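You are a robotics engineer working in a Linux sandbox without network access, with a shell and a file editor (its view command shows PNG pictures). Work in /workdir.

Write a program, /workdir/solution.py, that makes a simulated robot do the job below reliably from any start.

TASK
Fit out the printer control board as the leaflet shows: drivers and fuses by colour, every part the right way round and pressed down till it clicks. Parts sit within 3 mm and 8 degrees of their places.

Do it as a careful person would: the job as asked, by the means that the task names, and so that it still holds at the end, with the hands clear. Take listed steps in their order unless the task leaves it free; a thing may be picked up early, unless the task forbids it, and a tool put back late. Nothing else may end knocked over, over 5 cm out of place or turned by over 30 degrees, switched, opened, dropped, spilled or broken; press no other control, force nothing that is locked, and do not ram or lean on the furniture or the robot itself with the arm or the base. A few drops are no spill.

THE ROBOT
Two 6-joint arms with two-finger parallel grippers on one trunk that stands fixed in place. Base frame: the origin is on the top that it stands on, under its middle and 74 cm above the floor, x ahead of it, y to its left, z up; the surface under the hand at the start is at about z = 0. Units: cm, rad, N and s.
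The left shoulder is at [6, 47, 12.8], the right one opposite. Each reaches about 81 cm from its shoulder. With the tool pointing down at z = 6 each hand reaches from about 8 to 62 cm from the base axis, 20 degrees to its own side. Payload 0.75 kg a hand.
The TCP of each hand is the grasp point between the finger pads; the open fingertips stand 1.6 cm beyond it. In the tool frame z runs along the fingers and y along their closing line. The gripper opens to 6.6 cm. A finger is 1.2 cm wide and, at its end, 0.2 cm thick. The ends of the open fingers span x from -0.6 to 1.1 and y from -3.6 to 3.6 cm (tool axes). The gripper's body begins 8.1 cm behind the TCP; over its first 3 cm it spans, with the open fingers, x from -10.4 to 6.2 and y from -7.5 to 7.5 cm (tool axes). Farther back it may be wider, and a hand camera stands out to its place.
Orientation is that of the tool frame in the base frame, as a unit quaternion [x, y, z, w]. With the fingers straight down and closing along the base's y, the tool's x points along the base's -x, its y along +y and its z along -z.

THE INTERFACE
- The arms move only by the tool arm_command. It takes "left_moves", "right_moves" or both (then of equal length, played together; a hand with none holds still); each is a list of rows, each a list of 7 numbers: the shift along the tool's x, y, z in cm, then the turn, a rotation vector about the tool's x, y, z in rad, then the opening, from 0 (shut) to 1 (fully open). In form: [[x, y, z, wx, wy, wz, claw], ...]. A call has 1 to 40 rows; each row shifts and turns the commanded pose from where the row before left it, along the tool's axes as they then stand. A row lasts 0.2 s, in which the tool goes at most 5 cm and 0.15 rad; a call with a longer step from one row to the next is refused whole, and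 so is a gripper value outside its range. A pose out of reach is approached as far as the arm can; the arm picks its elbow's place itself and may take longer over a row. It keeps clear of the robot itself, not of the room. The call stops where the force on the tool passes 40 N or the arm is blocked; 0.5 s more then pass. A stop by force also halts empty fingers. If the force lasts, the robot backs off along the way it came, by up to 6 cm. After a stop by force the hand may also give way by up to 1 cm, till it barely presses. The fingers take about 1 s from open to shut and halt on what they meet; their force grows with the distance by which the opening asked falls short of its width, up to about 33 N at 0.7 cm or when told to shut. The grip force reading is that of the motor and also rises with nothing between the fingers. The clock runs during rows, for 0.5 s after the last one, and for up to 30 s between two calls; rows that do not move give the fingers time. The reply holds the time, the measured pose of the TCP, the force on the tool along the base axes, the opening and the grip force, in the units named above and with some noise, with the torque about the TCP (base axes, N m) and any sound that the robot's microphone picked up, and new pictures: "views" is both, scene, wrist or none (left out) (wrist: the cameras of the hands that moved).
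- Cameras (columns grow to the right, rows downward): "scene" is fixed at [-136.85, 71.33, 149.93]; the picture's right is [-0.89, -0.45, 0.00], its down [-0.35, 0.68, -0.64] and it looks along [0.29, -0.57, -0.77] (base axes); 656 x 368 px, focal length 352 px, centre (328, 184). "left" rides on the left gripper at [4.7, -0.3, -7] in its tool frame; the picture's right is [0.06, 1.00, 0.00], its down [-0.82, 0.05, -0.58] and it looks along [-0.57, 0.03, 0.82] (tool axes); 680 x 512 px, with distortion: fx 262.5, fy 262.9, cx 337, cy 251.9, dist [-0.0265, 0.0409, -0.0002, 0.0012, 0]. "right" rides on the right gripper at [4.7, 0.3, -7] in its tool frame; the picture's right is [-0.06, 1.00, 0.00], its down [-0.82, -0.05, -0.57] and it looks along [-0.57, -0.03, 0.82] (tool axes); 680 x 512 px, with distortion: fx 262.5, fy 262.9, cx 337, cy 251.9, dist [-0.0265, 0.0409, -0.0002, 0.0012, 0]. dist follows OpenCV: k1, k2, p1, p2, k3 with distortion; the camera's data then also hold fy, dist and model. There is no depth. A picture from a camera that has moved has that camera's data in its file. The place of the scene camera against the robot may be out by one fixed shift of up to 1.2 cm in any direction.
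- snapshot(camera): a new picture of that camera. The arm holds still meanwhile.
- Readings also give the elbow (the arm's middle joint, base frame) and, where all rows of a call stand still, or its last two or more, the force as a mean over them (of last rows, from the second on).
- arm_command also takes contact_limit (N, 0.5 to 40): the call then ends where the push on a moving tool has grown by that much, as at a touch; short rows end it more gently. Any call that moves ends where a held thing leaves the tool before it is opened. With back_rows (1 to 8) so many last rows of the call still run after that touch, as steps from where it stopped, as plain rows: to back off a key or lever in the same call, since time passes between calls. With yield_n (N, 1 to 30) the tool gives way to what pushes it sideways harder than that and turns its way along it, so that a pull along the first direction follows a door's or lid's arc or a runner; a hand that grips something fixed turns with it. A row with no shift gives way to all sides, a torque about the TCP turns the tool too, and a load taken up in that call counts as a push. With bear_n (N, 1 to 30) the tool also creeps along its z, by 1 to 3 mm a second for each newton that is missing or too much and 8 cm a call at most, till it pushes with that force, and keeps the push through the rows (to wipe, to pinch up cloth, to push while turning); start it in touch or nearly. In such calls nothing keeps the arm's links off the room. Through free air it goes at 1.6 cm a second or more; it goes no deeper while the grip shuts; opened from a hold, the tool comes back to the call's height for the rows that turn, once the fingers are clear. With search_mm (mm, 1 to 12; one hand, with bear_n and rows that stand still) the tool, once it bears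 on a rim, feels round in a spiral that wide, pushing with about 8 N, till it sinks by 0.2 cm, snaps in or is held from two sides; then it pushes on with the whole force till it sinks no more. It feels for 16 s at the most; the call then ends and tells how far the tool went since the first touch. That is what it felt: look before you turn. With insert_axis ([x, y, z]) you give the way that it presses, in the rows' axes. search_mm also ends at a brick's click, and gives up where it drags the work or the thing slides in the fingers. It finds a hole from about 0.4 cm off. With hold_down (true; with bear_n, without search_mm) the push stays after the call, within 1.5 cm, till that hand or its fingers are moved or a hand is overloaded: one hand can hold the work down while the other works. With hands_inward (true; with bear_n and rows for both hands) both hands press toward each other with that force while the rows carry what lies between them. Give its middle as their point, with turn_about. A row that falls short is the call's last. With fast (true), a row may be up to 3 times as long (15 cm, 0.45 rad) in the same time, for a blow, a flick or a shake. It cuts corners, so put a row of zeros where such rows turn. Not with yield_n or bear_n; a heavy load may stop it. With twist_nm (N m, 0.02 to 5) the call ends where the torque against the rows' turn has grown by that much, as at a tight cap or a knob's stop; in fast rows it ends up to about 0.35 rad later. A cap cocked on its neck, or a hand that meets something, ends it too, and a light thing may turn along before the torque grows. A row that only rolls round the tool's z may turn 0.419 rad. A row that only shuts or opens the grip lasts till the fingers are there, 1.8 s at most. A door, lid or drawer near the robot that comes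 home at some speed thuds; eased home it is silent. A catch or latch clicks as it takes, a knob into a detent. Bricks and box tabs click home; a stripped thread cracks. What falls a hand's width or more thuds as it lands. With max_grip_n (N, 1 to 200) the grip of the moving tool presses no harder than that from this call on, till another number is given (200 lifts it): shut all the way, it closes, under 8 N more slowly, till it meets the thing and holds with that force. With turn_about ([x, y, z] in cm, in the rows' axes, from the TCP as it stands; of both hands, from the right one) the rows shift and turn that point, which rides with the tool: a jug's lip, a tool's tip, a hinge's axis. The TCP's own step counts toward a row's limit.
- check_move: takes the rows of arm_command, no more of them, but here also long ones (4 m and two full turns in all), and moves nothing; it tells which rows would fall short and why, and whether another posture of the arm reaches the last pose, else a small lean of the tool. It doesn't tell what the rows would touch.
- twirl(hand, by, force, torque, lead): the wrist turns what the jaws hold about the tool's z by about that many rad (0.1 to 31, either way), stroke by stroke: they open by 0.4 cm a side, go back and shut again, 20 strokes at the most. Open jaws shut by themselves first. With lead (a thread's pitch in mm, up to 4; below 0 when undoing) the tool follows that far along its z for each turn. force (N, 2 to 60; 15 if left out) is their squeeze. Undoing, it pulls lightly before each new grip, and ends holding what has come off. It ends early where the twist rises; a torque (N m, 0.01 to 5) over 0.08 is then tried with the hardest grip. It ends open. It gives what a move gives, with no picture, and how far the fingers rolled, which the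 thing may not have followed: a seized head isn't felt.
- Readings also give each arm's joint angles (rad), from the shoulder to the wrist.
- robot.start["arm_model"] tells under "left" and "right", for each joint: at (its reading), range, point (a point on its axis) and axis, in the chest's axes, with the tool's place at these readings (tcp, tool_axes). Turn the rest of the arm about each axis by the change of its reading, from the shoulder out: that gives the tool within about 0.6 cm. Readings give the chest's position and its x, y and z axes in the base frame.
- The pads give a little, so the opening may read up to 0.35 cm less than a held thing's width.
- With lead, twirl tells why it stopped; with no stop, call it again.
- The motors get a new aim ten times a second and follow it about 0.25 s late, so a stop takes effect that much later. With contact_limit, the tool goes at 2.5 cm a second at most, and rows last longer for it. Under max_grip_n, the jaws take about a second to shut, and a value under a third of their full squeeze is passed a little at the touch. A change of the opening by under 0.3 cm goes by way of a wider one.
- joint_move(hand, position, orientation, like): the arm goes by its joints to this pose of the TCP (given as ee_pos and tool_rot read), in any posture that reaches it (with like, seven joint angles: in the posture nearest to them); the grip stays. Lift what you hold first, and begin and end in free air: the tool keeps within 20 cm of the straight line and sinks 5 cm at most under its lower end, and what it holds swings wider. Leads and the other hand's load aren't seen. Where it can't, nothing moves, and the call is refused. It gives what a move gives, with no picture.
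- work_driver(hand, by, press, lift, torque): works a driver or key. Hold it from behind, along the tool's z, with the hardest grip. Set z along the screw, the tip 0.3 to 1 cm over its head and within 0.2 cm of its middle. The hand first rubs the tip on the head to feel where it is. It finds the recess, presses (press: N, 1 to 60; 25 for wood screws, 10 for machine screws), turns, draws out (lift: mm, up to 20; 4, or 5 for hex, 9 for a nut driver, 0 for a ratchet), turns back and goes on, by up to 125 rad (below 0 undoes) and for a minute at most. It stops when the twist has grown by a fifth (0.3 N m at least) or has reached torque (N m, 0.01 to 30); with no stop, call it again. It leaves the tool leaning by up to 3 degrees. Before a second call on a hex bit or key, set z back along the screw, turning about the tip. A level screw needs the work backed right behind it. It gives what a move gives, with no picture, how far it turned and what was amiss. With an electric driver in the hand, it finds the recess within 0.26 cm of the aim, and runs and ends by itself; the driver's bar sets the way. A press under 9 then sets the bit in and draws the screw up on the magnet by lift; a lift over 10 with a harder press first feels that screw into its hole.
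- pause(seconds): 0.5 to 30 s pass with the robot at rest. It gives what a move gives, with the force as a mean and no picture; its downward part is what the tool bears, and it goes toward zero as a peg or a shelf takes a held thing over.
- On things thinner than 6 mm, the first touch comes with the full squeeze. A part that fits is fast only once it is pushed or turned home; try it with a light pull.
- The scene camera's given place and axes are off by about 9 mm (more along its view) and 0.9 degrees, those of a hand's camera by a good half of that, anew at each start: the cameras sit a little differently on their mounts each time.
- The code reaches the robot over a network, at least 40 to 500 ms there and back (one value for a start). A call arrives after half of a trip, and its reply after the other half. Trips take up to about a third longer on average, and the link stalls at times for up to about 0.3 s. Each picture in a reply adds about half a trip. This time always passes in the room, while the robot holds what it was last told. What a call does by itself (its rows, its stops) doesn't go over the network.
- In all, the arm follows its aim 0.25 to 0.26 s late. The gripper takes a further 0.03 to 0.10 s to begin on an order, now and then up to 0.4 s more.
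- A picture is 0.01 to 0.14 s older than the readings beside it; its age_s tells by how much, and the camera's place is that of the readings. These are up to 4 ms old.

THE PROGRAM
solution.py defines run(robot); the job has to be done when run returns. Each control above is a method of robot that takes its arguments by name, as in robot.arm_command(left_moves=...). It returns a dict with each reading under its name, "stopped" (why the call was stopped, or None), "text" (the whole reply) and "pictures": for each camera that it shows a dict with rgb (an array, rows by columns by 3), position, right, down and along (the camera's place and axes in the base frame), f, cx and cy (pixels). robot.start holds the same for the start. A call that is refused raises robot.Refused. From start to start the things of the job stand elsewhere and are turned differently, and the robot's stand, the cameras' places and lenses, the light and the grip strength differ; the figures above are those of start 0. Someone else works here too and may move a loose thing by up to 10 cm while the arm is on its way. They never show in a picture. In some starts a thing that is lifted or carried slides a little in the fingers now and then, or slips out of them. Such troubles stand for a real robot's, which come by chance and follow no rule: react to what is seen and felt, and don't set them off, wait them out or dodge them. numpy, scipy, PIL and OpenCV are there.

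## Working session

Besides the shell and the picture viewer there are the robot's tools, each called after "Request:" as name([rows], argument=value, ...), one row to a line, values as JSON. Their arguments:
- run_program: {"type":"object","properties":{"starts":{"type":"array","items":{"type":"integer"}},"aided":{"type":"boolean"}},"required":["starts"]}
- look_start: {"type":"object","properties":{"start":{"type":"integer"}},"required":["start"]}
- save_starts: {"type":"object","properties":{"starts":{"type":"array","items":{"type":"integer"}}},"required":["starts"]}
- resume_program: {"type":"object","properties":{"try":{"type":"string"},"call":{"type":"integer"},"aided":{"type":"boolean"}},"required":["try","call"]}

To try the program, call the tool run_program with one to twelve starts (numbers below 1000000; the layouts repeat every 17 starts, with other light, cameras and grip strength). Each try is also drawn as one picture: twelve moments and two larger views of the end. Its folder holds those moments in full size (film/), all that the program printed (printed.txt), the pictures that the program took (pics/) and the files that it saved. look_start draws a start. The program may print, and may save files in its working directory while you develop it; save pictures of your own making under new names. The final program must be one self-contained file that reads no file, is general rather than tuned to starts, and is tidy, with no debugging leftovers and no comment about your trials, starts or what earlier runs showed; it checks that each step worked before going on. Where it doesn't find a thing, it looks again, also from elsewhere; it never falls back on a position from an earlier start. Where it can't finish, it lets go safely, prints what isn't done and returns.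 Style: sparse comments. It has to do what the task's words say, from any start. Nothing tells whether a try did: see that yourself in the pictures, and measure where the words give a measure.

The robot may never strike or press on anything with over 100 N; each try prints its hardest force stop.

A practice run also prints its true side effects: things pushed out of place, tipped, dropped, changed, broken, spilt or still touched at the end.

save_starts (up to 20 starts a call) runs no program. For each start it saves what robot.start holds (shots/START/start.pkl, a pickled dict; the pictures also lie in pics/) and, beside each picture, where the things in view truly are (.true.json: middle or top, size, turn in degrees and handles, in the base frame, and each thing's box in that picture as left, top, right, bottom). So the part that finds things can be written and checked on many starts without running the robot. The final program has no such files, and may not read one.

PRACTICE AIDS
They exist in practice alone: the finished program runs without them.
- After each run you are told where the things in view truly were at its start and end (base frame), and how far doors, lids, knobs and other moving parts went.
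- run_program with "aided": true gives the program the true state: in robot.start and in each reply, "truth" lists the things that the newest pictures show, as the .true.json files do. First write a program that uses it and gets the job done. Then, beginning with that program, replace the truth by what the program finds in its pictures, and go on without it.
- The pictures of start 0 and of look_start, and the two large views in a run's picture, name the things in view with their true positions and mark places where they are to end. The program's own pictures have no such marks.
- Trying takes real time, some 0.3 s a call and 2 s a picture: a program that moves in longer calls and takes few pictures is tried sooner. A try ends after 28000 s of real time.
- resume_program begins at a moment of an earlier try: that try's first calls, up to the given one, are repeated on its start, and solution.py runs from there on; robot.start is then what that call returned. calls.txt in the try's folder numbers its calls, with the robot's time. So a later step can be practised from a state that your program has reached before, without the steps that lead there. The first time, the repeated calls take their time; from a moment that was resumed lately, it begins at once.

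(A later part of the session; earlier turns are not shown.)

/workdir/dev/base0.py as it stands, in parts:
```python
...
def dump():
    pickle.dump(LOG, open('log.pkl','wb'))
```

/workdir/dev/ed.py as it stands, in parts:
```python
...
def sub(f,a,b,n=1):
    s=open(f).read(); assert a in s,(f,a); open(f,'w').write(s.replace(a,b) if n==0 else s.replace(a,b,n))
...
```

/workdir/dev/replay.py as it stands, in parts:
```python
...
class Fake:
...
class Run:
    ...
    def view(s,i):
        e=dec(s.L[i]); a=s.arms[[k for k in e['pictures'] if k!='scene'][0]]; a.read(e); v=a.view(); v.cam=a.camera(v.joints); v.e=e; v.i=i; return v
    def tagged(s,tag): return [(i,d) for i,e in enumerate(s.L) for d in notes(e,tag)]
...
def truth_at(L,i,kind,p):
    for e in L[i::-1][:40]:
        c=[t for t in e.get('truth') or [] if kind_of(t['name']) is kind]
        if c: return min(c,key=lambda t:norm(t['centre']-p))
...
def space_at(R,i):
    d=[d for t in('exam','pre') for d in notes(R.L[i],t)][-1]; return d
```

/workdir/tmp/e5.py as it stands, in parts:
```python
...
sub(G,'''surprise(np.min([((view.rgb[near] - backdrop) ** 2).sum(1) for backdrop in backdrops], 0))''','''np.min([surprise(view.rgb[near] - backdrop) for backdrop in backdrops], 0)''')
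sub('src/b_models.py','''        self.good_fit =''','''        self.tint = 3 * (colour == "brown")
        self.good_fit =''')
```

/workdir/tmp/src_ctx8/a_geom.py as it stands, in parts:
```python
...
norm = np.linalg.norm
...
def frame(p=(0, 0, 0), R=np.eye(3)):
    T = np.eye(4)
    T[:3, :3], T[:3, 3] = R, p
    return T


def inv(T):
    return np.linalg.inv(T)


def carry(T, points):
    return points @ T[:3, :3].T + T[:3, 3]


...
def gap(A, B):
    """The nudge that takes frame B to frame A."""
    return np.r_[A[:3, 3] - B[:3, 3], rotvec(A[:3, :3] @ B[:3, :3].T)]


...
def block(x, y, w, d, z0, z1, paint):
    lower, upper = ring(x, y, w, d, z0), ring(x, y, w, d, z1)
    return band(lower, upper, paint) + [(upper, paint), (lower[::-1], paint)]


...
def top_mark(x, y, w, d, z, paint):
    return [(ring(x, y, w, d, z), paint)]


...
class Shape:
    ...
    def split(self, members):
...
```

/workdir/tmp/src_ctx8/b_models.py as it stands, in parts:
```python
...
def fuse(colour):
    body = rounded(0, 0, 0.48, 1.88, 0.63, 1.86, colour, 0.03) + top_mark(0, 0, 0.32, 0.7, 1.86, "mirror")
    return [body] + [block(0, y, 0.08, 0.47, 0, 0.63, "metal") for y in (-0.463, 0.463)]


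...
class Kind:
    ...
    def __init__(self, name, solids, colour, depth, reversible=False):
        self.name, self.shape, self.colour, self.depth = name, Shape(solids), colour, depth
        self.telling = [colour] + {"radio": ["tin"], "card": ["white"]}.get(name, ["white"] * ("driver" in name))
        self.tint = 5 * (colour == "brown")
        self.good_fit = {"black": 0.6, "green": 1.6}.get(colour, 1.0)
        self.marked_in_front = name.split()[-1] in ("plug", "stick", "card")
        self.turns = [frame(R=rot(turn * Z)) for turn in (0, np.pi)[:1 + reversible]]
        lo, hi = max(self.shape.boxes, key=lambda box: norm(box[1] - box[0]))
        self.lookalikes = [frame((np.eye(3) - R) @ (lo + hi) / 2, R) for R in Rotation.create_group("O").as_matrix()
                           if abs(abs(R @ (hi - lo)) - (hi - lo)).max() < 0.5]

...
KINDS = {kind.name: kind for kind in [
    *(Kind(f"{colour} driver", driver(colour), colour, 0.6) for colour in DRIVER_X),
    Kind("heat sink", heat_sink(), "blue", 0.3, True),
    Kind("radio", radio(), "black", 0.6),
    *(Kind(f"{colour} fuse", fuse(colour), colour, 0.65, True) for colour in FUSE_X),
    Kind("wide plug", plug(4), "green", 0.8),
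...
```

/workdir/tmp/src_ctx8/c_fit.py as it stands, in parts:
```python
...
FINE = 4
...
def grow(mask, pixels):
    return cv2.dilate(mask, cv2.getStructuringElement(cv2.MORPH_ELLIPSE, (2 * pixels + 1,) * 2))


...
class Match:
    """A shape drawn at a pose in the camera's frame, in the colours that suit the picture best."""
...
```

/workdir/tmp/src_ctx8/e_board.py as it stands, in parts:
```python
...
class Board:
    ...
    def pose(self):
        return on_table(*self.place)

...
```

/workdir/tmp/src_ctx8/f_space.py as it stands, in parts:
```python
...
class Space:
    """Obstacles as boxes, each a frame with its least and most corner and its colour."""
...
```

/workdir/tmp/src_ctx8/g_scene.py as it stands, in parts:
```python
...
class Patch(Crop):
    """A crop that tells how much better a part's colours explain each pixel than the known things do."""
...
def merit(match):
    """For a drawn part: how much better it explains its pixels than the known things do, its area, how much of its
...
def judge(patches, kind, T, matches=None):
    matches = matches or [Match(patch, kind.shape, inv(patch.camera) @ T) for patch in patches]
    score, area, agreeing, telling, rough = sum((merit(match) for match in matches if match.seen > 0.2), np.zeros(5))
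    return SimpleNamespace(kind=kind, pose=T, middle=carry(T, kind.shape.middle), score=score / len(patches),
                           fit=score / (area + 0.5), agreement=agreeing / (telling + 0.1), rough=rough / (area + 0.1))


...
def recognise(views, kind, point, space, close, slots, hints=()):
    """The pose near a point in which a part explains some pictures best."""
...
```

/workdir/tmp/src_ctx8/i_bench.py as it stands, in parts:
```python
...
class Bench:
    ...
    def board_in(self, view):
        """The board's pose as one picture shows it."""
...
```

```bash
cd /workdir; cat dev/replay.py; cat src/c_fit.py
```

```text
from calib import *
from d_arm import *
class Fake:
    def __init__(s,start): s.start=start
def dec(e): return dict(e,pictures={k:dict(p,rgb=img(e,k)) for k,p in e['pictures'].items()})
def arm_views(L,side,tags=('survey',)):
    es=[dec(e) for e in L if e['side']==side and e['tag'] in tags]
    a=Arm(Fake(es[0]),side); vs=[]
    for e in es: a.read(e); v=a.view(); v.e=e; vs.append(v)
    a.learn_camera(vs); return a,vs
def notes(e,tag): return [d for t,d in e.get('notes',[]) if t==tag]
class Run:
    def __init__(s,f):
        s.L=L=load(f); s.arms={k:Arm(Fake(L[0]),k) for k in('left','right')}
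        c=[d for e in L for d in notes(e,'calib')][-1]; s.place=c['place']; s.B=on_table(*s.place)
        for k,a in s.arms.items(): a.__dict__.update(c['arms'][k])
    def view(s,i):
        e=dec(s.L[i]); a=s.arms[[k for k in e['pictures'] if k!='scene'][0]]; a.read(e); v=a.view(); v.cam=a.camera(v.joints); v.e=e; v.i=i; return v
    def tagged(s,tag): return [(i,d) for i,e in enumerate(s.L) for d in notes(e,tag)]
def crop(v,p,r=48,size=190,gam=.75):
    x,y=v.project(carry(inv(v.cam),np.array(p,float))).astype(int)
    return cv2.resize(np.clip(255*(v.patch(v.rgb,x-r,y-r,x+r,y+r)/215)**gam,0,255).astype(np.uint8),(size,size),interpolation=cv2.INTER_CUBIC)
def fitpic(v,shape,T,r=55,scale=2,gain=1.3,more=()):
    x,y=v.project(carry(T,shape.middle)); x=np.clip(x,r,680-r); y=np.clip(y,r,512-r)
    im=np.clip(v.patch(v.rgb,int(x-r),int(y-r),int(x+r),int(y+r))*gain,0,255).astype(np.uint8); im=cv2.resize(im,None,fx=scale,fy=scale,interpolation=cv2.INTER_CUBIC)
    win=(int(x-r),int(y-r),int(x-r)+2*r,int(y-r)+2*r); im=im[:2*r*scale,:2*r*scale]
    for s,t in [(shape,T),*more]:
        g=s.group[s.draw(v,t,win,scale)][:im.shape[0],:im.shape[1]]; e=(g!=np.roll(g,1,0))|(g!=np.roll(g,1,1)); im[e]=(im[e]*.4+np.array([255,0,255])*.6).astype(np.uint8)
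    return im
NAMES={'motor driver':'driver','wide terminal plug':'wide plug','narrow terminal plug':'narrow plug','radio module':'radio','memory stick':'stick','memory card':'card'}
def kind_of(name):
    for a,b in NAMES.items(): name=name.replace(a,b)
    return KINDS.get(name)
def survey(n):
    L=load(glob.glob('/workdir/data/00[56]_start%d.pkl'%n)[0]); c=load('/workdir/data/survey_calib.pkl')[n]; vs=[]; arms=[]
    for side in('left','right'):
        es=[dec(e) for e in L if e['side']==side and e['tag']=='survey']; a=Arm(Fake(es[0]),side); a.__dict__.update(c['arms'][side]); arms.append(a)
        for e in es: a.read(e); v=a.view(); v.cam=v.camera; vs.append(v)
    return arms,vs,c['place'],load('/workdir/data/layouts.pkl')[n%17]
def show(v,kind,T,more=(),size=260):
    c=inv(v.camera); p=carry(c@T,kind.shape.middle); r=int(v.focal[0]*(norm(kind.shape.size)/2+0.9)/p[2]); s=max(1,round(size/2/r))
    a=fitpic(v,kind.shape,c@T,r,s,1.25,[(sh,c@t) for sh,t in more]); x,y=v.project(p); x=np.clip(x,r,680-r); y=np.clip(y,r,512-r)
    b=np.clip(v.patch(v.rgb,int(x-r),int(y-r),int(x+r),int(y+r))*1.25,0,255).astype(np.uint8)
    return [cv2.resize(z,(size,size),interpolation=cv2.INTER_CUBIC) for z in(b,a)]
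def truth_at(L,i,kind,p):
    for e in L[i::-1][:40]:
        c=[t for t in e.get('truth') or [] if kind_of(t['name']) is kind]
        if c: return min(c,key=lambda t:norm(t['centre']-p))
def final_truth(L):
    last={}
    for e in L:
        for t in e.get('truth') or []:
            if kind_of(t['name']) and t['name']!='heat sink': last[kind_of(t['name']).name]=t
    return last
def true_board(R):
    P=[(SOCKETS[k].middle[:2],np.array(t['centre'][:2])) for k,t in final_truth(R.L).items() if norm(carry(R.B,SOCKETS[k].middle)[:2]-t['centre'][:2])<0.8 and t['tilt']<3]
    a,b=map(np.array,zip(*P))
    return on_table(*least_squares(lambda x:(carry(on_table(*x),np.c_[a,0*a[:,0]])[:,:2]-b).ravel(),R.place,loss='soft_l1',f_scale=0.05).x)
def space_at(R,i):
    d=[d for t in('exam','pre') for d in notes(R.L[i],t)][-1]; return d
from b_models import *

# ---------------------------------------------------------------- matching shapes to pictures

FINE = 4


def smooth(image, sigma):
    return cv2.GaussianBlur(image, (0, 0), sigma, borderType=cv2.BORDER_REPLICATE)


def grow(mask, pixels):
    return cv2.dilate(mask, cv2.getStructuringElement(cv2.MORPH_ELLIPSE, (2 * pixels + 1,) * 2))


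class View:
    """A hand camera's picture without its distortion."""

    foreign = depth = None

    def __init__(self, picture):
        self.focal, self.centre = np.array([picture["f"], picture["fy"]]), np.array([picture["cx"], picture["cy"]])
        K = np.array([[picture["f"], 0, picture["cx"]], [0, picture["fy"], picture["cy"]], [0, 0, 1]])
        raw = np.asarray(picture["rgb"], np.float32)
        self.height, self.width = raw.shape[:2]
        u, v = cv2.initUndistortRectifyMap(K, np.array(picture["dist"], float), None, K, raw.shape[1::-1], cv2.CV_32F)
        self.rgb = np.maximum(cv2.remap(raw, u, v, cv2.INTER_CUBIC, borderMode=cv2.BORDER_REPLICATE), 0)
        self.inside = ((u > 1) & (v > 1) & (u < self.width - 2) & (v < self.height - 2)).astype(np.uint8)
        self.clear = self.inside

    def project(self, points):
        return points[..., :2] / np.maximum(points[..., 2:], 0.5) * self.focal + self.centre

    def rays(self, pixels):
        xy = (np.asarray(pixels, float) - self.centre) / self.focal
        return np.concatenate([xy, np.ones_like(xy[..., :1])], -1)

    def window(self, points, margin):
        if points[:, 2].min() < 2:
            return None
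        pixels = self.project(points)
        x0, y0 = np.maximum(pixels.min(0) - margin, 0).astype(int)
        x1, y1 = np.minimum(pixels.max(0) + margin + 1, (self.width, self.height)).astype(int)
        return (x0, y0, x1, y1) if min(x1 - x0, y1 - y0) > margin + 3 else None

    def patch(self, image, x0, y0, x1, y1):
        """A part of a picture or mask, filled with zeros beyond its edges."""
        shift = np.array([[1, 0, -x0], [0, 1, -y0]], float)
        return cv2.warpAffine(image, shift, (int(x1 - x0), int(y1 - y0)), flags=cv2.INTER_NEAREST)

    def blank(self, mask, points, margin=0):
        hull = cv2.convexHull(np.rint(self.project(points)).astype(np.int32))
        cv2.fillConvexPoly(mask, hull, 0)
        if margin:
            cv2.polylines(mask, [hull], True, 0, 2 * margin)


class Match:
    """A shape drawn at a pose in the camera's frame, in the colours that suit the picture best."""

    def __init__(self, view, shape, T, soften=0.0):
        self.T, self.seen = T, 0.0
        blur = np.hypot(view.blur, soften)
        self.window = view.window(carry(T, shape.corners), int(4 + 3 * blur))
        if self.window is None:
            return
        x0, y0, x1, y1 = self.window
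        h, w, count = y1 - y0, x1 - x0, len(shape.colours) + 1
        usable = view.clear[y0:y1, x0:x1].astype(np.float32)
        if not usable.any():
            return
        faces = shape.draw(view, T, self.window, FINE)
        cells = shape.group[faces].reshape(h, FINE, w, FINE) + count * np.arange(h * w).reshape(h, 1, w, 1)
        cover = np.bincount(cells.ravel(), minlength=h * w * count).astype(np.float32).reshape(h, w, count)
        cover = smooth(cover / FINE ** 2, blur)
        outside = cover[..., 0]
        normals = shape.normals @ T[:3, :3].T
        planes = np.vstack([np.zeros(3), normals / (shape.offsets + normals @ T[:3, 3] - 1e-9)[:, None]])
        self.rays = view.rays(np.dstack(np.meshgrid(np.arange(x0, x1), np.arange(y0, y1))))
        depths = carry(T, shape.corners)[:, 2]
        nearness = grow((planes[faces[FINE // 2::FINE, FINE // 2::FINE]] * self.rays).sum(2).astype(np.float32), 2)
        nearness = np.where(nearness > 0, nearness, cv2.dilate(nearness, np.ones((9, 9), np.uint8)))
        self.nearness = np.clip(nearness, 1 / depths.max(), 1 / depths.min())
        if view.depth is not None:
            usable *= view.depth[y0:y1, x0:x1] * self.nearness > 0.985
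        self.area = ((1 - outside) * usable).sum()
        if self.area < 12:
            return
        self.seen = self.area / (1 - outside).sum()
        image = view.rgb[y0:y1, x0:x1]
        if soften:
            image = smooth(image, soften)
        trust = np.clip(20 * outside - 19, 0, 1) * (usable + 0.01)
        if view.foreign is not None:
            trust = trust * (view.foreign[y0:y1, x0:x1] ** 4 + 1e-4)
        known = np.dstack([image * trust[..., None], trust])
        known = smooth(known, 1.2 * blur + 0.4) + 0.003 * smooth(known, 3 * blur + 2)
        behind = known[..., :3] / (known[..., 3:] + 1e-9)
        self.pixels = near = np.nonzero((outside < 0.995) & (usable > 0))
        A, wanted = cover[near][:, 1:], image[near] - outside[near][:, None] * behind[near]
        shares = A @ shape.alike
        mean = (shares ** 3).T @ image[near] / ((shares ** 3).sum(0)[:, None] + 1e-9)
        tie = 0.1 + 2 * shares.max(0)[:, None] ** 3
        weight = np.ones(len(A), np.float32)
        for _ in range(2):
            weighted = A.T * weight
            self.paints = np.linalg.solve(weighted @ A + tie * np.eye(count - 1), weighted @ wanted + tie * mean)
            self.paints = np.clip(self.paints, 0, 280).astype(np.float32)
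            self.residual = wanted - A @ self.paints
            squares = (self.residual ** 2).sum(1)
            self.noise = np.median(squares) + 30
            weight = 1 / (1 + squares / (6 * self.noise))
        self.view, self.shape, self.cover = view, shape, cover
        self.behind, self.weight, self.usable, self.blur = behind, weight, usable, blur

    def equations(self):
        """Normal equations for a nudge of the pose."""
        near, view, T = self.pixels, self.view, self.T
        layers = np.dstack([self.cover[..., 1:] @ self.paints, self.cover[..., 0]])
        kernel = np.array([[1, -8, 0, 8, -1]], np.float32) / 12
        slopes = [cv2.filter2D(layers, -1, k, borderType=cv2.BORDER_REPLICATE)[near] for k in (kernel, kernel.T)]
        gx, gy = (s[:, :3] + s[:, 3:] * self.behind[near] for s in slopes)
        rays, nearness = self.rays[near], self.nearness[near][:, None]
        gx, gy = gx * view.focal[0] * nearness, gy * view.focal[1] * nearness
        gz = -gx * rays[:, :1] - gy * rays[:, 1:2]
        ax, ay, az = (rays / nearness - T[:3, 3]).T[..., None]
        J = np.stack([gx, gy, gz, ay * gz - az * gy, az * gx - ax * gz, ax * gy - ay * gx]).reshape(6, -1)
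        weighted = J * np.repeat(self.weight, 3) / (self.noise * 12 * self.blur)
        return weighted @ J.T, -weighted @ self.residual.ravel()


def slide(view, shape, T, reach):
    """Seeks a shape's colours near its drawn place: the shift in pixels, its covariance and the fit from 0 to 1."""
    window = view.window(carry(T, shape.corners), 4)
    if window is None:
        return None
    wide = np.array(window) + (-reach, -reach, reach, reach)
    rgb, clear = view.patch(view.rgb, *wide), view.patch(view.clear, *wide).astype(np.float32)
    groups = shape.group[shape.draw(view, T, window, 1)]
    score, seen = np.zeros((2, 2 * reach + 1, 2 * reach + 1), np.float32)
    whole = 0
    for colour in set(shape.colours) - {"mirror", "hole", "gold"}:
        mask = np.array([False] + [c == colour for c in shape.colours], np.uint8)[groups]
        if mask.sum() > 0.1 * np.count_nonzero(groups):
            around = grow(mask, 4) * (groups == 0)
            template = mask - around * min(mask.sum() / (around.sum() + 1), 1.0)
            score += cv2.matchTemplate((likeness(rgb, colour) - 0.4) * clear, template.astype(np.float32), cv2.TM_CCORR)
            whole += mask.sum()
            seen += cv2.matchTemplate(clear, mask.astype(np.float32), cv2.TM_CCORR)
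    best = np.unravel_index(score.argmax(), score.shape)
    if score[best] < 8 or seen[best] < 0.4 * whole:
        return None
    weight = np.maximum(score / score[best] - 0.85, 0).ravel()
    shifts = np.indices(score.shape)[::-1].reshape(2, -1) - reach
    spread = np.cov(shifts, aweights=weight, bias=True) + 0.5 * np.eye(2)
    return shifts @ weight / weight.sum(), spread, score[best] / (seen[best] + 10)


def pull_in(view, shapes, T, prior, reach):
    """Moves a frame so that its shapes lie where their colours are; also tells how many of them agree."""
    points, pixels, scales = [], [], []
    for shape in shapes:
        found = slide(view, shape, T, reach)
        if found and found[2] > 0.2:
            points.append(shape.middle)
            pixels.append(view.project(carry(T, shape.middle)) + found[0])
            scales.append(np.linalg.cholesky(inv(found[1])).T)
    if len(points) < 2:
        return T, 0
    root = np.linalg.cholesky(prior).T

    def misses(step):
        return np.einsum("nij,nj->ni", scales, view.project(carry(nudge(T, step), np.array(points))) - pixels)

    step, weight = np.zeros(6), np.full((len(points), 1), 0.2)
    for width in (6, 4, 3, 2, 1.5, 1, 1):
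        step = least_squares(lambda s: np.r_[(misses(s) * weight).ravel() * 2, root @ s], step, method="lm").x
        weight = (1 + (misses(step) ** 2).sum(1, keepdims=True) / width ** 2) ** -0.75
    return nudge(T, step), int((norm(misses(step), axis=1) < 2).sum())


def refine(pairs, T, prior, guess=None, rounds=10, soften=0.0, slack=1e-3):
    """The pose near T that suits pairs of a picture and a shape best, what they tell about it, and their matches.

    In each pair, the shape may be out of its place by about `slack`."""
    guess = T if guess is None else guess
    shifts = np.zeros((len(pairs), 3))
    prior = block_diag(prior, np.eye(shifts.size) / slack ** 2)
    last, stride = np.zeros(len(prior)), 1.3
    for _ in range(rounds):
        H, g, matches = prior.copy(), prior @ np.r_[gap(guess, T), -shifts.ravel()], []
        for k, (view, shape) in enumerate(pairs):
            match = Match(view, shape, inv(view.camera) @ frame(shifts[k]) @ T, soften)
            if match.seen > 0.2:
                A = np.zeros((6, len(prior)))
                A[:3, :3] = A[3:, 3:6] = A[:3, 6 + 3 * k:9 + 3 * k] = view.camera[:3, :3].T
                normal, slope = match.equations()
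                H, g, matches = H + A.T @ normal @ A, g + A.T @ slope, matches + [match]
        step = np.linalg.solve(H, g)
        size = step @ H @ step
        along = step @ H @ last / np.sqrt(size * (last @ H @ last) + 1e-12)
        stride = min(1.6 * stride, 4) if along > 0.7 else 1.3 if along > -0.3 else 0.8
        T, shifts, last = nudge(T, stride * step[:6]), shifts + stride * step[6:].reshape(-1, 3), step
        if size < 0.7:
            break
    return T, (H - prior)[:6, :6], matches
```

```bash
cd /workdir; cat > tmp/e.py <<'E'
from ed import *
sub('src/b_models.py','self.tint = 5 * (colour == "brown")','self.tint = 5 if colour == "brown" else 3 * (name.split()[-1] in ("driver", "plug", "radio"))')
E
./py tmp/e.py; cat src/e_board.py; cat > tmp/w9.py <<'E'
from replay import *
from i_bench import *
np.set_printoptions(precision=2,suppress=True)
rows=[]
for r,ii in (('023_start25',(28,29,30)),):
  R=Run(r); b=Bench(Fake(R.L[0])); b.board.place=R.place
  for i in ii:
    d=space_at(R,i); k=KINDS[d['kind']]; vs=[R.view(j) for j in d['views']]; sp=Space(d['boxes'])
    for align in (0,1):
        if align:
            for v in vs:
                B=b.board_in(v); print(gap(B,b.board.pose)*(10,10,10,57,57,57)); v.camera=b.board.pose@inv(B)@v.camera
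        f=recognise(vs,k,d['point'],sp,True,d['hints'][1:],d['hints'][:1])
        print(i,align,f.middle,f.pose[2,2].round(2),'%.2f %.2f %.2f B%.2f'%(f.fit,f.agreement,f.lead,f.belief))
  for v in vs:
    p=Patch(v,k,f.middle,40,sp); m=Match(p,k.shape,inv(p.camera)@f.pose); print(merit(m)); x0,y0,x1,y1=m.window
    model=m.cover[...,1:]@m.paints+m.cover[...,:1]*m.behind; print(m.paints.round(0).tolist(),k.shape.colours)
    rows.append(np.hstack([cv2.resize(x.astype(np.float32),(230,230)) for x in(p.rgb*1.5,p.rgb[y0:y1,x0:x1]*1.5,model*1.5,np.dstack([m.usable*(1-m.cover[...,0])*255]*3),np.dstack([p.strange[y0:y1,x0:x1]*75]*3),np.dstack([p.likely*150]*3))]))
cv2.imwrite('tmp/v.png',np.vstack(rows)[...,::-1].clip(0,255).astype(np.uint8))
E
./py tmp/w9.py
```

```text
from d_arm import *

# ---------------------------------------------------------------- the board, which also calibrates the arms


class Board:
    def __init__(self, arms):
        self.arms, self.place, self.sightings = arms, None, []
        self.features = {shape: shape for shape in (*SOCKETS.values(), *CHIPS)}

    @property
    def pose(self):
        return on_table(*self.place)

    @staticmethod
    def seek(view, middle, span, steps):
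        """The place on a grid at which the coloured sockets show best, and how well."""
        small = cv2.resize(view.rgb, None, fx=0.5, fy=0.5, interpolation=cv2.INTER_AREA)
        x, y, yaw = (g.ravel() for g in np.meshgrid(*np.linspace(middle - span, middle + span, steps).T))
        score, maps = 0, {}
        for shape in SOCKETS.values():
            colour, (px, py, _) = shape.colours[-1], shape.boxes[-1].mean(0)
            if colour != "mirror":
                if colour not in maps:
                    spots = likeness(small, colour) * view.clear[::2, ::2]
                    maps[colour] = np.pad(np.sqrt(smooth(spots, 52 / (view.camera[2, 3] - 2))), 1)
                points = np.c_[x + px * np.cos(yaw) - py * np.sin(yaw), y + px * np.sin(yaw) + py * np.cos(yaw), 0 * x + 1.9]
                pixels = np.rint(view.project(carry(inv(view.camera), points)) / 2 + 0.75).astype(int)
                u, v = np.clip(pixels, 0, np.add(small.shape[1::-1], 1)).T
                score = score + maps[colour][v, u]
        best = score.argmax()
        return score[best], np.array([x[best], y[best], yaw[best]])

    def sight(self, view, place, reaches, slack):
        """Fits the board in one picture, starting from a place, and keeps the result if it is sound."""
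        T = inv(view.camera) @ on_table(*place)
        prior = np.diag((slack * np.array([1, 1, 1, 0.06, 0.06, 0.06])) ** -2)
        shapes = list(self.features.values())
        for reach in reaches:
            T, agreeing = pull_in(view, shapes, T, prior, reach)
        if agreeing < 6:
            return None
        T, H, _ = refine([(view, shape) for shape in shapes], view.camera @ T, prior, on_table(*place), rounds=12)
        T, axes = inv(view.camera) @ T, np.kron(np.eye(2), view.camera[:3, :3])
        doubt = inv(axes.T @ H @ axes + 0.01 * prior) + np.diag([0.05] * 3 + [0.002] * 3) ** 2
        self.sightings.append((view.arm, view.joints, T, inv(np.linalg.cholesky(doubt))))
        return T

    def calibrate(self, rounds=3):
        """Finds the board's place and both arms' errors from all sightings; tells how many of them fit."""
        count = len(SPREAD)
        for _ in range(rounds):
            misses, J = np.zeros((len(self.sightings), 6)), np.zeros((len(self.sightings), 6, 3 + 2 * count))
            for k, (arm, joints, T, root) in enumerate(self.sightings):
                def miss(x):
                    return root @ gap(T, inv(arm.camera(joints, x[3:])) @ on_table(*x[:3]))

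                own = np.r_[0:3, 3 + count * self.arms.index(arm) + np.arange(count)]
                misses[k], J[k][:, own] = miss(np.r_[self.place, arm.errors]), slopes_of(miss, np.r_[self.place, arm.errors])
            prior = block_diag(1e-3 * np.eye(3), *(arm.certainty for arm in self.arms))
            pull = prior @ np.concatenate([np.zeros(3), *(arm.errors - arm.guess for arm in self.arms)])
            weight = np.ones(len(J))
            for _ in range(12):
                weighted = J * weight[:, None, None]
                step = -np.linalg.solve(np.einsum("kij,kil->jl", weighted, J) + prior,
                                        np.einsum("kij,ki->j", weighted, misses) + pull)
                weight = 1 / (1 + ((misses + J @ step) ** 2).sum(1) / 25)
            self.place = self.place + step[:3]
            for arm, change in zip(self.arms, step[3:].reshape(2, -1)):
                arm.errors = arm.errors + change
        self.weight = weight
        return min(sum(w > 0.35 for w, sighting in zip(weight, self.sightings) if sighting[0] is arm) for arm in self.arms)

    def locate(self, views):
        found = [self.seek(view, np.array([28, -5, -90 * DEG]), np.array([13, 14, 40 * DEG]), 48) for view in views]
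        self.place = np.median([place for _, place in sorted(found, key=lambda f: -f[0])[:3]], 0)

    def measure(self, views):
        for rough in (True, False):
            self.sightings = []
            for view in views:
                if rough:
                    score, place = self.seek(view, self.place, np.array([4.5, 4.5, 11 * DEG]), 34)
                    if score > 2:
                        self.sight(view, place, (30, 15, 6), 1.0)
                else:
                    self.sight(view, self.place, (10, 5), 0.3)
            fitting = self.calibrate()
            for view in views:
                view.camera = view.arm.camera(view.joints)
        return fitting
28 0 [27.91 -2.75  1.74] 0.99 0.61 0.69 0.15 B1.37
[ 0.13  1.28 -0.94  0.7   0.22  0.16]
[ 0.77  0.58 -0.64 -0.25  0.4   0.07]
28 1 [27.87 -2.87  2.62] -0.97 0.31 0.62 0.22 B1.05Traceback (most recent call last):
  File "/workdir/tmp/w9.py", line 8, in <module>
    d=space_at(R,i); k=KINDS[d['kind']]; vs=[R.view(j) for j in d['views']]; sp=Space(d['boxes'])
  File "/workdir/dev/replay.py", line 60, in space_at
    d=[d for t in('exam','pre') for d in notes(R.L[i],t)][-1]; return d
      ~~~~~~~~~~~~~~~~~~~~~~~~~~~~~~~~~~~~~~~~~~~~~~~~~~~^^^^
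IndexError: list index out of range
```

View /workdir/tmp/v.png

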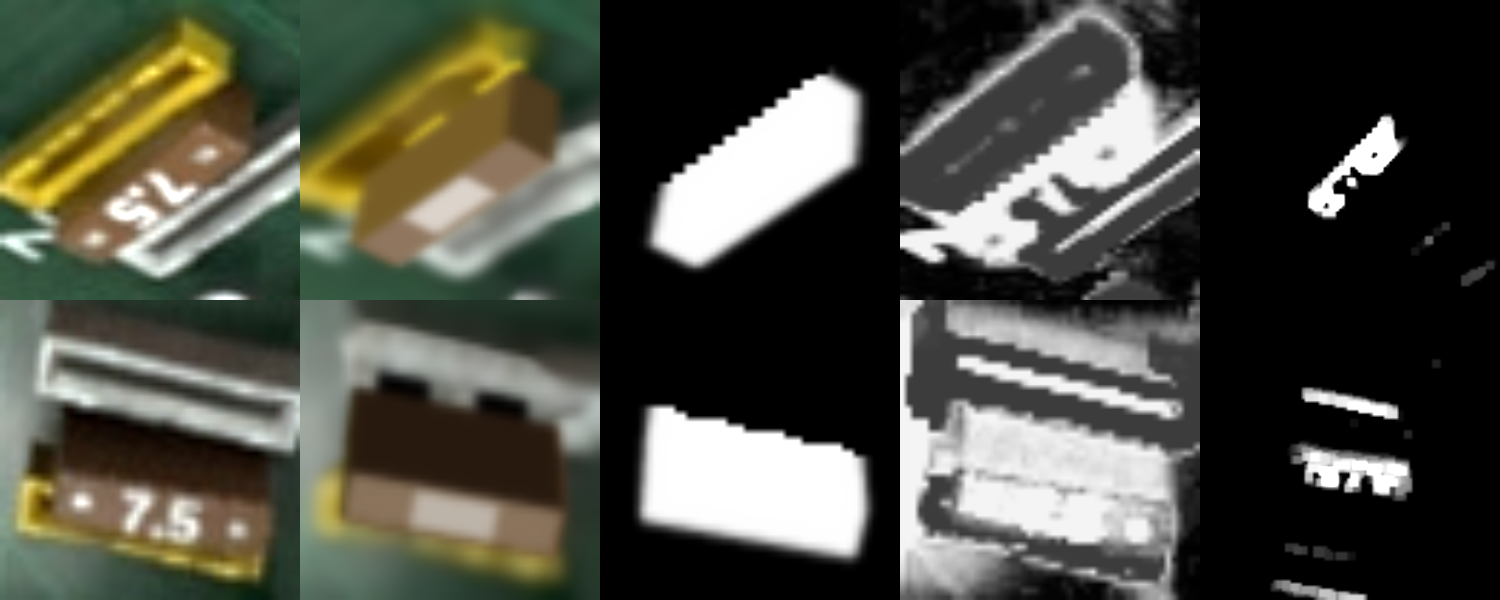

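```bash
cd /workdir; cat > tmp/w9.py <<'E'
from replay import *
from i_bench import *
np.set_printoptions(precision=2,suppress=True)
rows=[]
R=Run('023_start25'); b=Bench(Fake(R.L[0])); b.board.place=R.place; i=28
d=space_at(R,i); k=KINDS[d['kind']]; vs=[R.view(j) for j in d['views']]; sp=Space(d['boxes'])
t=truth_at(R.L,i,k,d['point']); print(t, carry(inv(R.B),np.array(t['centre'])))
for v in vs:
    B=b.board_in(v); v.camera=b.board.pose@inv(B)@v.camera
P=[Patch(v,k,d['point'],40,sp) for v in vs]
best=max((judge(P,k,R.B@frame((x,y,z))) for x in(-.9,-.82,-.75) for y in np.arange(3,4,.1) for z in (.6,.7,.8)),key=lambda f:f.score)
f=best; print((inv(R.B)@f.pose)[:3,3],f.fit,f.agreement,f.score)
for v in vs:
    p=Patch(v,k,f.middle,40,sp); m=Match(p,k.shape,inv(p.camera)@f.pose); print(merit(m)); x0,y0,x1,y1=m.window
    model=m.cover[...,1:]@m.paints+m.cover[...,:1]*m.behind; print(m.paints.round(0).tolist(),k.shape.colours)
    rows.append(np.hstack([cv2.resize(x.astype(np.float32),(230,230)) for x in(p.rgb*1.5,p.rgb[y0:y1,x0:x1]*1.5,model*1.5,np.dstack([m.usable*(1-m.cover[...,0])*255]*3),np.dstack([p.strange[y0:y1,x0:x1]*75]*3),np.dstack([p.likely*150]*3))]))
cv2.imwrite('tmp/v.png',np.vstack(rows)[...,::-1].clip(0,255).astype(np.uint8))
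E
./py tmp/w9.py
```

```text
{'name': 'brown fuse', 'centre': [27.2, -2.7, 1.7], 'size': [0.5, 1.9, 1.9], 'yaw': -88.0, 'tilt': 0, 'foot_top_z': [0.7, 2.6]} [-1.09  2.71  1.7 ]
[-0.82  3.5   0.8 ] 0.3984418613019727 0.6719737218269152 0.8475022385841682
[0.48 1.75 0.89 1.26 3.66]
[[53.0, 39.0, 19.0], [81.0, 73.0, 52.0], [61.0, 55.0, 29.0], [81.0, 65.0, 37.0], [94.0, 76.0, 59.0], [77.0, 60.0, 23.0], [150.0, 144.0, 137.0], [91.0, 86.0, 28.0], [129.0, 117.0, 36.0], [114.0, 107.0, 30.0], [91.0, 86.0, 28.0], [91.0, 86.0, 28.0], [91.0, 86.0, 28.0]] ['brown', 'brown', 'brown', 'brown', 'brown', 'brown', 'mirror', 'metal', 'metal', 'metal', 'metal', 'metal', 'metal']
[1.29 1.98 1.05 1.51 3.4 ]
[[40.0, 31.0, 26.0], [27.0, 18.0, 11.0], [39.0, 39.0, 28.0], [48.0, 39.0, 30.0], [89.0, 73.0, 59.0], [61.0, 44.0, 36.0], [128.0, 122.0, 115.0], [120.0, 126.0, 122.0], [119.0, 124.0, 121.0], [119.0, 124.0, 120.0], [119.0, 124.0, 120.0], [119.0, 124.0, 120.0], [119.0, 124.0, 120.0]] ['brown', 'brown', 'brown', 'brown', 'brown', 'brown', 'mirror', 'metal', 'metal', 'metal', 'metal', 'metal', 'metal']
```

View /workdir/tmp/v.png

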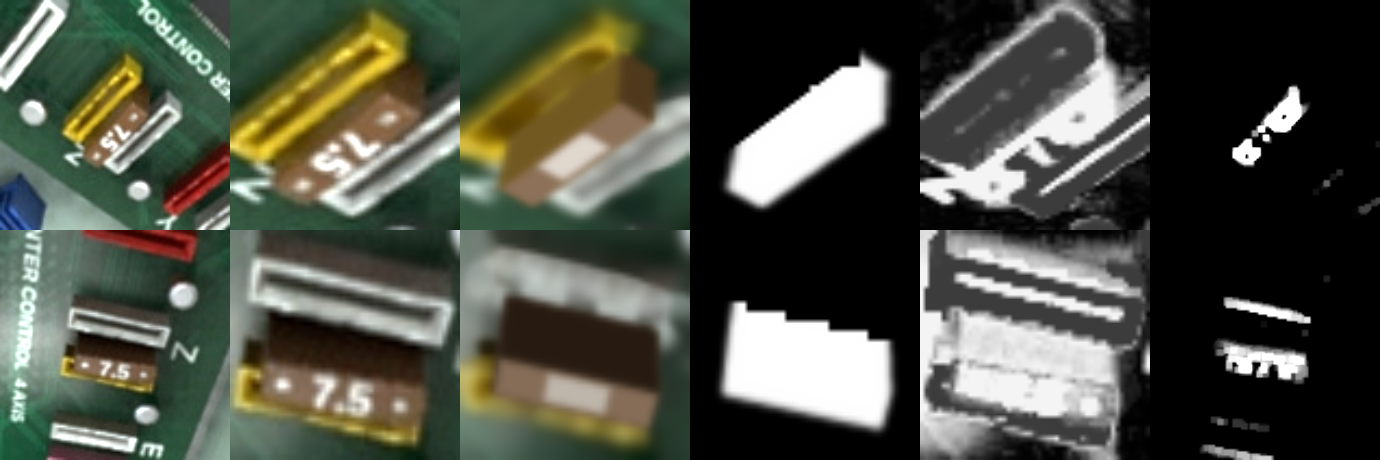

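```bash
cd /workdir; cat > tmp/e.py <<'E'
from ed import *
sub('src/c_fit.py','''        nearness = grow((planes[faces[FINE // 2::FINE, FINE // 2::FINE]] * self.rays).sum(2).astype(np.float32), 2)
''','''        exact = (planes[faces[FINE // 2::FINE, FINE // 2::FINE]] * self.rays).sum(2).astype(np.float32)
        nearness = grow(exact, 2)
''')
sub('src/c_fit.py','''* self.nearness > 0.985''','''* (np.where(exact > 0, exact, self.nearness) if OCC[0] else self.nearness) > OCC[1]''')
sub('src/c_fit.py','FINE = 4\n','FINE = 4\nOCC = [0, 0.985]\n')
sub('src/b_models.py','''    return [body] + [block(0, y, 0.08''','''    body += [mark for y in (-0.7, 0.7) for mark in top_mark(0, y, 0.16, 0.16, 1.86, "mirror")]
    return [body] + [block(0, y, 0.08''')
E
./py tmp/e.py; time ./py dev/t_exam.py 021,022,023 fuse "OCC[:]=0,.985" "OCC[:]=1,.985" "OCC[:]=1,.993"
```

```text
blue fuse    v0 ok 43/43 B [1.6 1.7 1.9 2. ] fit [0.2 0.3 0.4] lead [0.1 0.2 0.3] med [2.  1.  1.1 3. ] BAD  | false 34:1056/2.4
blue fuse    v1 ok 43/43 B [1.6 1.7 1.9 2.1] fit [0.2 0.4 0.4] lead [0.1 0.2 0.3] med [2.  1.  1.1 3. ] BAD  | false 34:1056/2.3
blue fuse    v2 ok 43/43 B [1.6 1.7 1.9 2.1] fit [0.2 0.4 0.4] lead [0.1 0.2 0.3] med [2.  1.  1.1 3. ] BAD  | false 34:1056/2.4
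brown fuse   v0 ok 44/45 B [1.5 2.5 2.5 2.6] fit [0.4 0.5 0.5] lead [0.3 0.3 0.4] med [1.9 1.  1.1 3. ] BAD 23t28:97 far B1.8 L1.1 | false 28:46/2.0 28:70/1.8 25:133/1.8 28:40/1.8 21:1485/1.7 28:94/1.7 25:140/1.7 28:88/1.7 21:1470/1.6 21:1475/1.6 21:1463/1.6 21:1490/1.6 25:30/1.5 25:65/1.5 21:1423/1.5 25:98/1.4 25:119/1.4
brown fuse   v1 ok 44/45 B [1.6 2.5 2.5 2.6] fit [0.4 0.4 0.5] lead [0.3 0.3 0.4] med [1.9 1.  1.1 3. ] BAD 23t28:97 far B1.8 L1.1 | false 28:46/2.0 28:70/1.8 25:133/1.8 28:40/1.8 28:94/1.7 25:140/1.7 21:1475/1.7 28:88/1.7 21:1470/1.6 21:1463/1.6 21:1485/1.6 21:1490/1.6 21:1423/1.5 25:30/1.5 21:1480/1.5 25:65/1.5 25:98/1.4 25:119/1.4
brown fuse   v2 ok 44/45 B [1.6 2.5 2.6 2.6] fit [0.5 0.5 0.5] lead [0.2 0.3 0.4] med [1.9 1.  1.2 3. ] BAD 23t28:97 far B1.8 L1.1 | false 28:46/2.0 28:70/1.8 25:133/1.8 28:40/1.8 28:94/1.7 25:140/1.7 28:88/1.7 21:1463/1.7 21:1470/1.7 21:1475/1.6 21:1485/1.6 21:1490/1.6 25:30/1.5 21:1423/1.5 25:65/1.5 25:98/1.4 25:119/1.4
red fuse     v0 ok 28/29 B [2.4 2.4 2.4 2.5] fit [0.3 0.3 0.3] lead [0.5 0.6 0.6] med [1.8 1.  0.8 2.8] BAD 21t21:1536 tilt B2.5 L0.2 | false 22:133/2.7 28:35/2.6
red fuse     v1 ok 28/29 B [2.4 2.4 2.4 2.5] fit [0.3 0.3 0.4] lead [0.5 0.6 0.6] med [1.8 1.  0.8 2.8] BAD 21t21:1536 tilt B2.6 L0.2 | false 22:133/2.7 28:35/2.6
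red fuse     v2 ok 28/29 B [2.4 2.4 2.4 2.5] fit [0.3 0.3 0.4] lead [0.5 0.6 0.7] med [1.8 1.  0.8 2.8] BAD 21t21:1536 tilt B2.6 L0.4 | false 22:133/2.7 28:35/2.6
real	3m24.740s
user	6m33.141s
sys	0m0.607s
```

```bash
cd /workdir; cat > tmp/e.py <<'E'
from ed import *
sub('src/c_fit.py','''* (np.where(exact > 0, exact, self.nearness) if OCC[0] else self.nearness) > OCC[1]''','''* np.where(exact > 0, exact, self.nearness) > 0.99''')
sub('src/c_fit.py','FINE = 4\nOCC = [0, 0.985]\n','FINE = 4\n')
sub('src/b_models.py','"green": 1.6}','"green": 2.0}')
E
./py tmp/e.py; cat > dev/t_rival.py <<'E'
from replay import *
from g_scene import *
import multiprocessing as mp
cv2.setNumThreads(1)
like=lambda k:{'brown':'orange'}.get(k.colour,k.colour)
def job(r):
    R=Run(r); seen=set(); out=[]
    for i,d in R.tagged('exam'):
        kind=KINDS[d['kind']]; key=(d['kind'],d['views'][0])
        if key in seen: continue
        seen.add(key); t=truth_at(R.L,i,kind,d['point']); there=t is not None and norm((t['centre']-d['point'])[:2])<1.8
        if not there and d['fit']<0.1: continue
        vs=[R.view(k) for k in d['views']]; sp=Space(d['boxes'])
        f=recognise(vs,kind,d['point'],sp,True,d['hints'][1:],d['hints'][:1]); t=truth_at(R.L,i,kind,f.middle)
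        ok=t is not None and norm((f.middle-t['centre'])[:2])<1.4
        rv=[recognise(vs,k,f.middle,sp,True,[]) for k in KINDS.values() if k is not kind and like(k)==like(kind) and f.belief>1.1]
        out.append((r,i,kind.name,there,ok,f.belief,f.score,[(x.belief,x.score) for x in rv],f.middle,f.fit,f.agreement,f.lead))
    return out
if __name__=='__main__':
    runs=sorted(d.split('/')[-1] for p in sys.argv[1].split(',') for d in glob.glob('/workdir/runs/%s*'%p))
    out=sum(mp.Pool(2,maxtasksperchild=1).map(job,runs,1),[]); pickle.dump(out,open('tmp/rival.pkl','wb'))
    for k in KINDS:
        T=[o for o in out if o[2]==k and o[4]]; F=[o for o in out if o[2]==k and not o[4] and o[5]>1.2]
        print(k,len(T),'B',np.sort([o[5] for o in T])[:5].round(1),'ratio',np.sort([o[7][0][1]/max(o[6],.01) for o in T if o[7]])[::-1][:5].round(2))
        print('   false',' '.join('%s:%d B%.1f r%.1f@%.0f,%.0f'%(o[0][-2:],o[1],o[5],o[7][0][1]/max(o[6],.01) if o[7] else 0,*o[8][:2]) for o in sorted(F,key=lambda o:-o[5])))
E
time ./py dev/t_rival.py 021,022,023
```

```text
Still running in the background as job /tmp/bash_jobs.1000/bbc68115748d (pid 7567).
```

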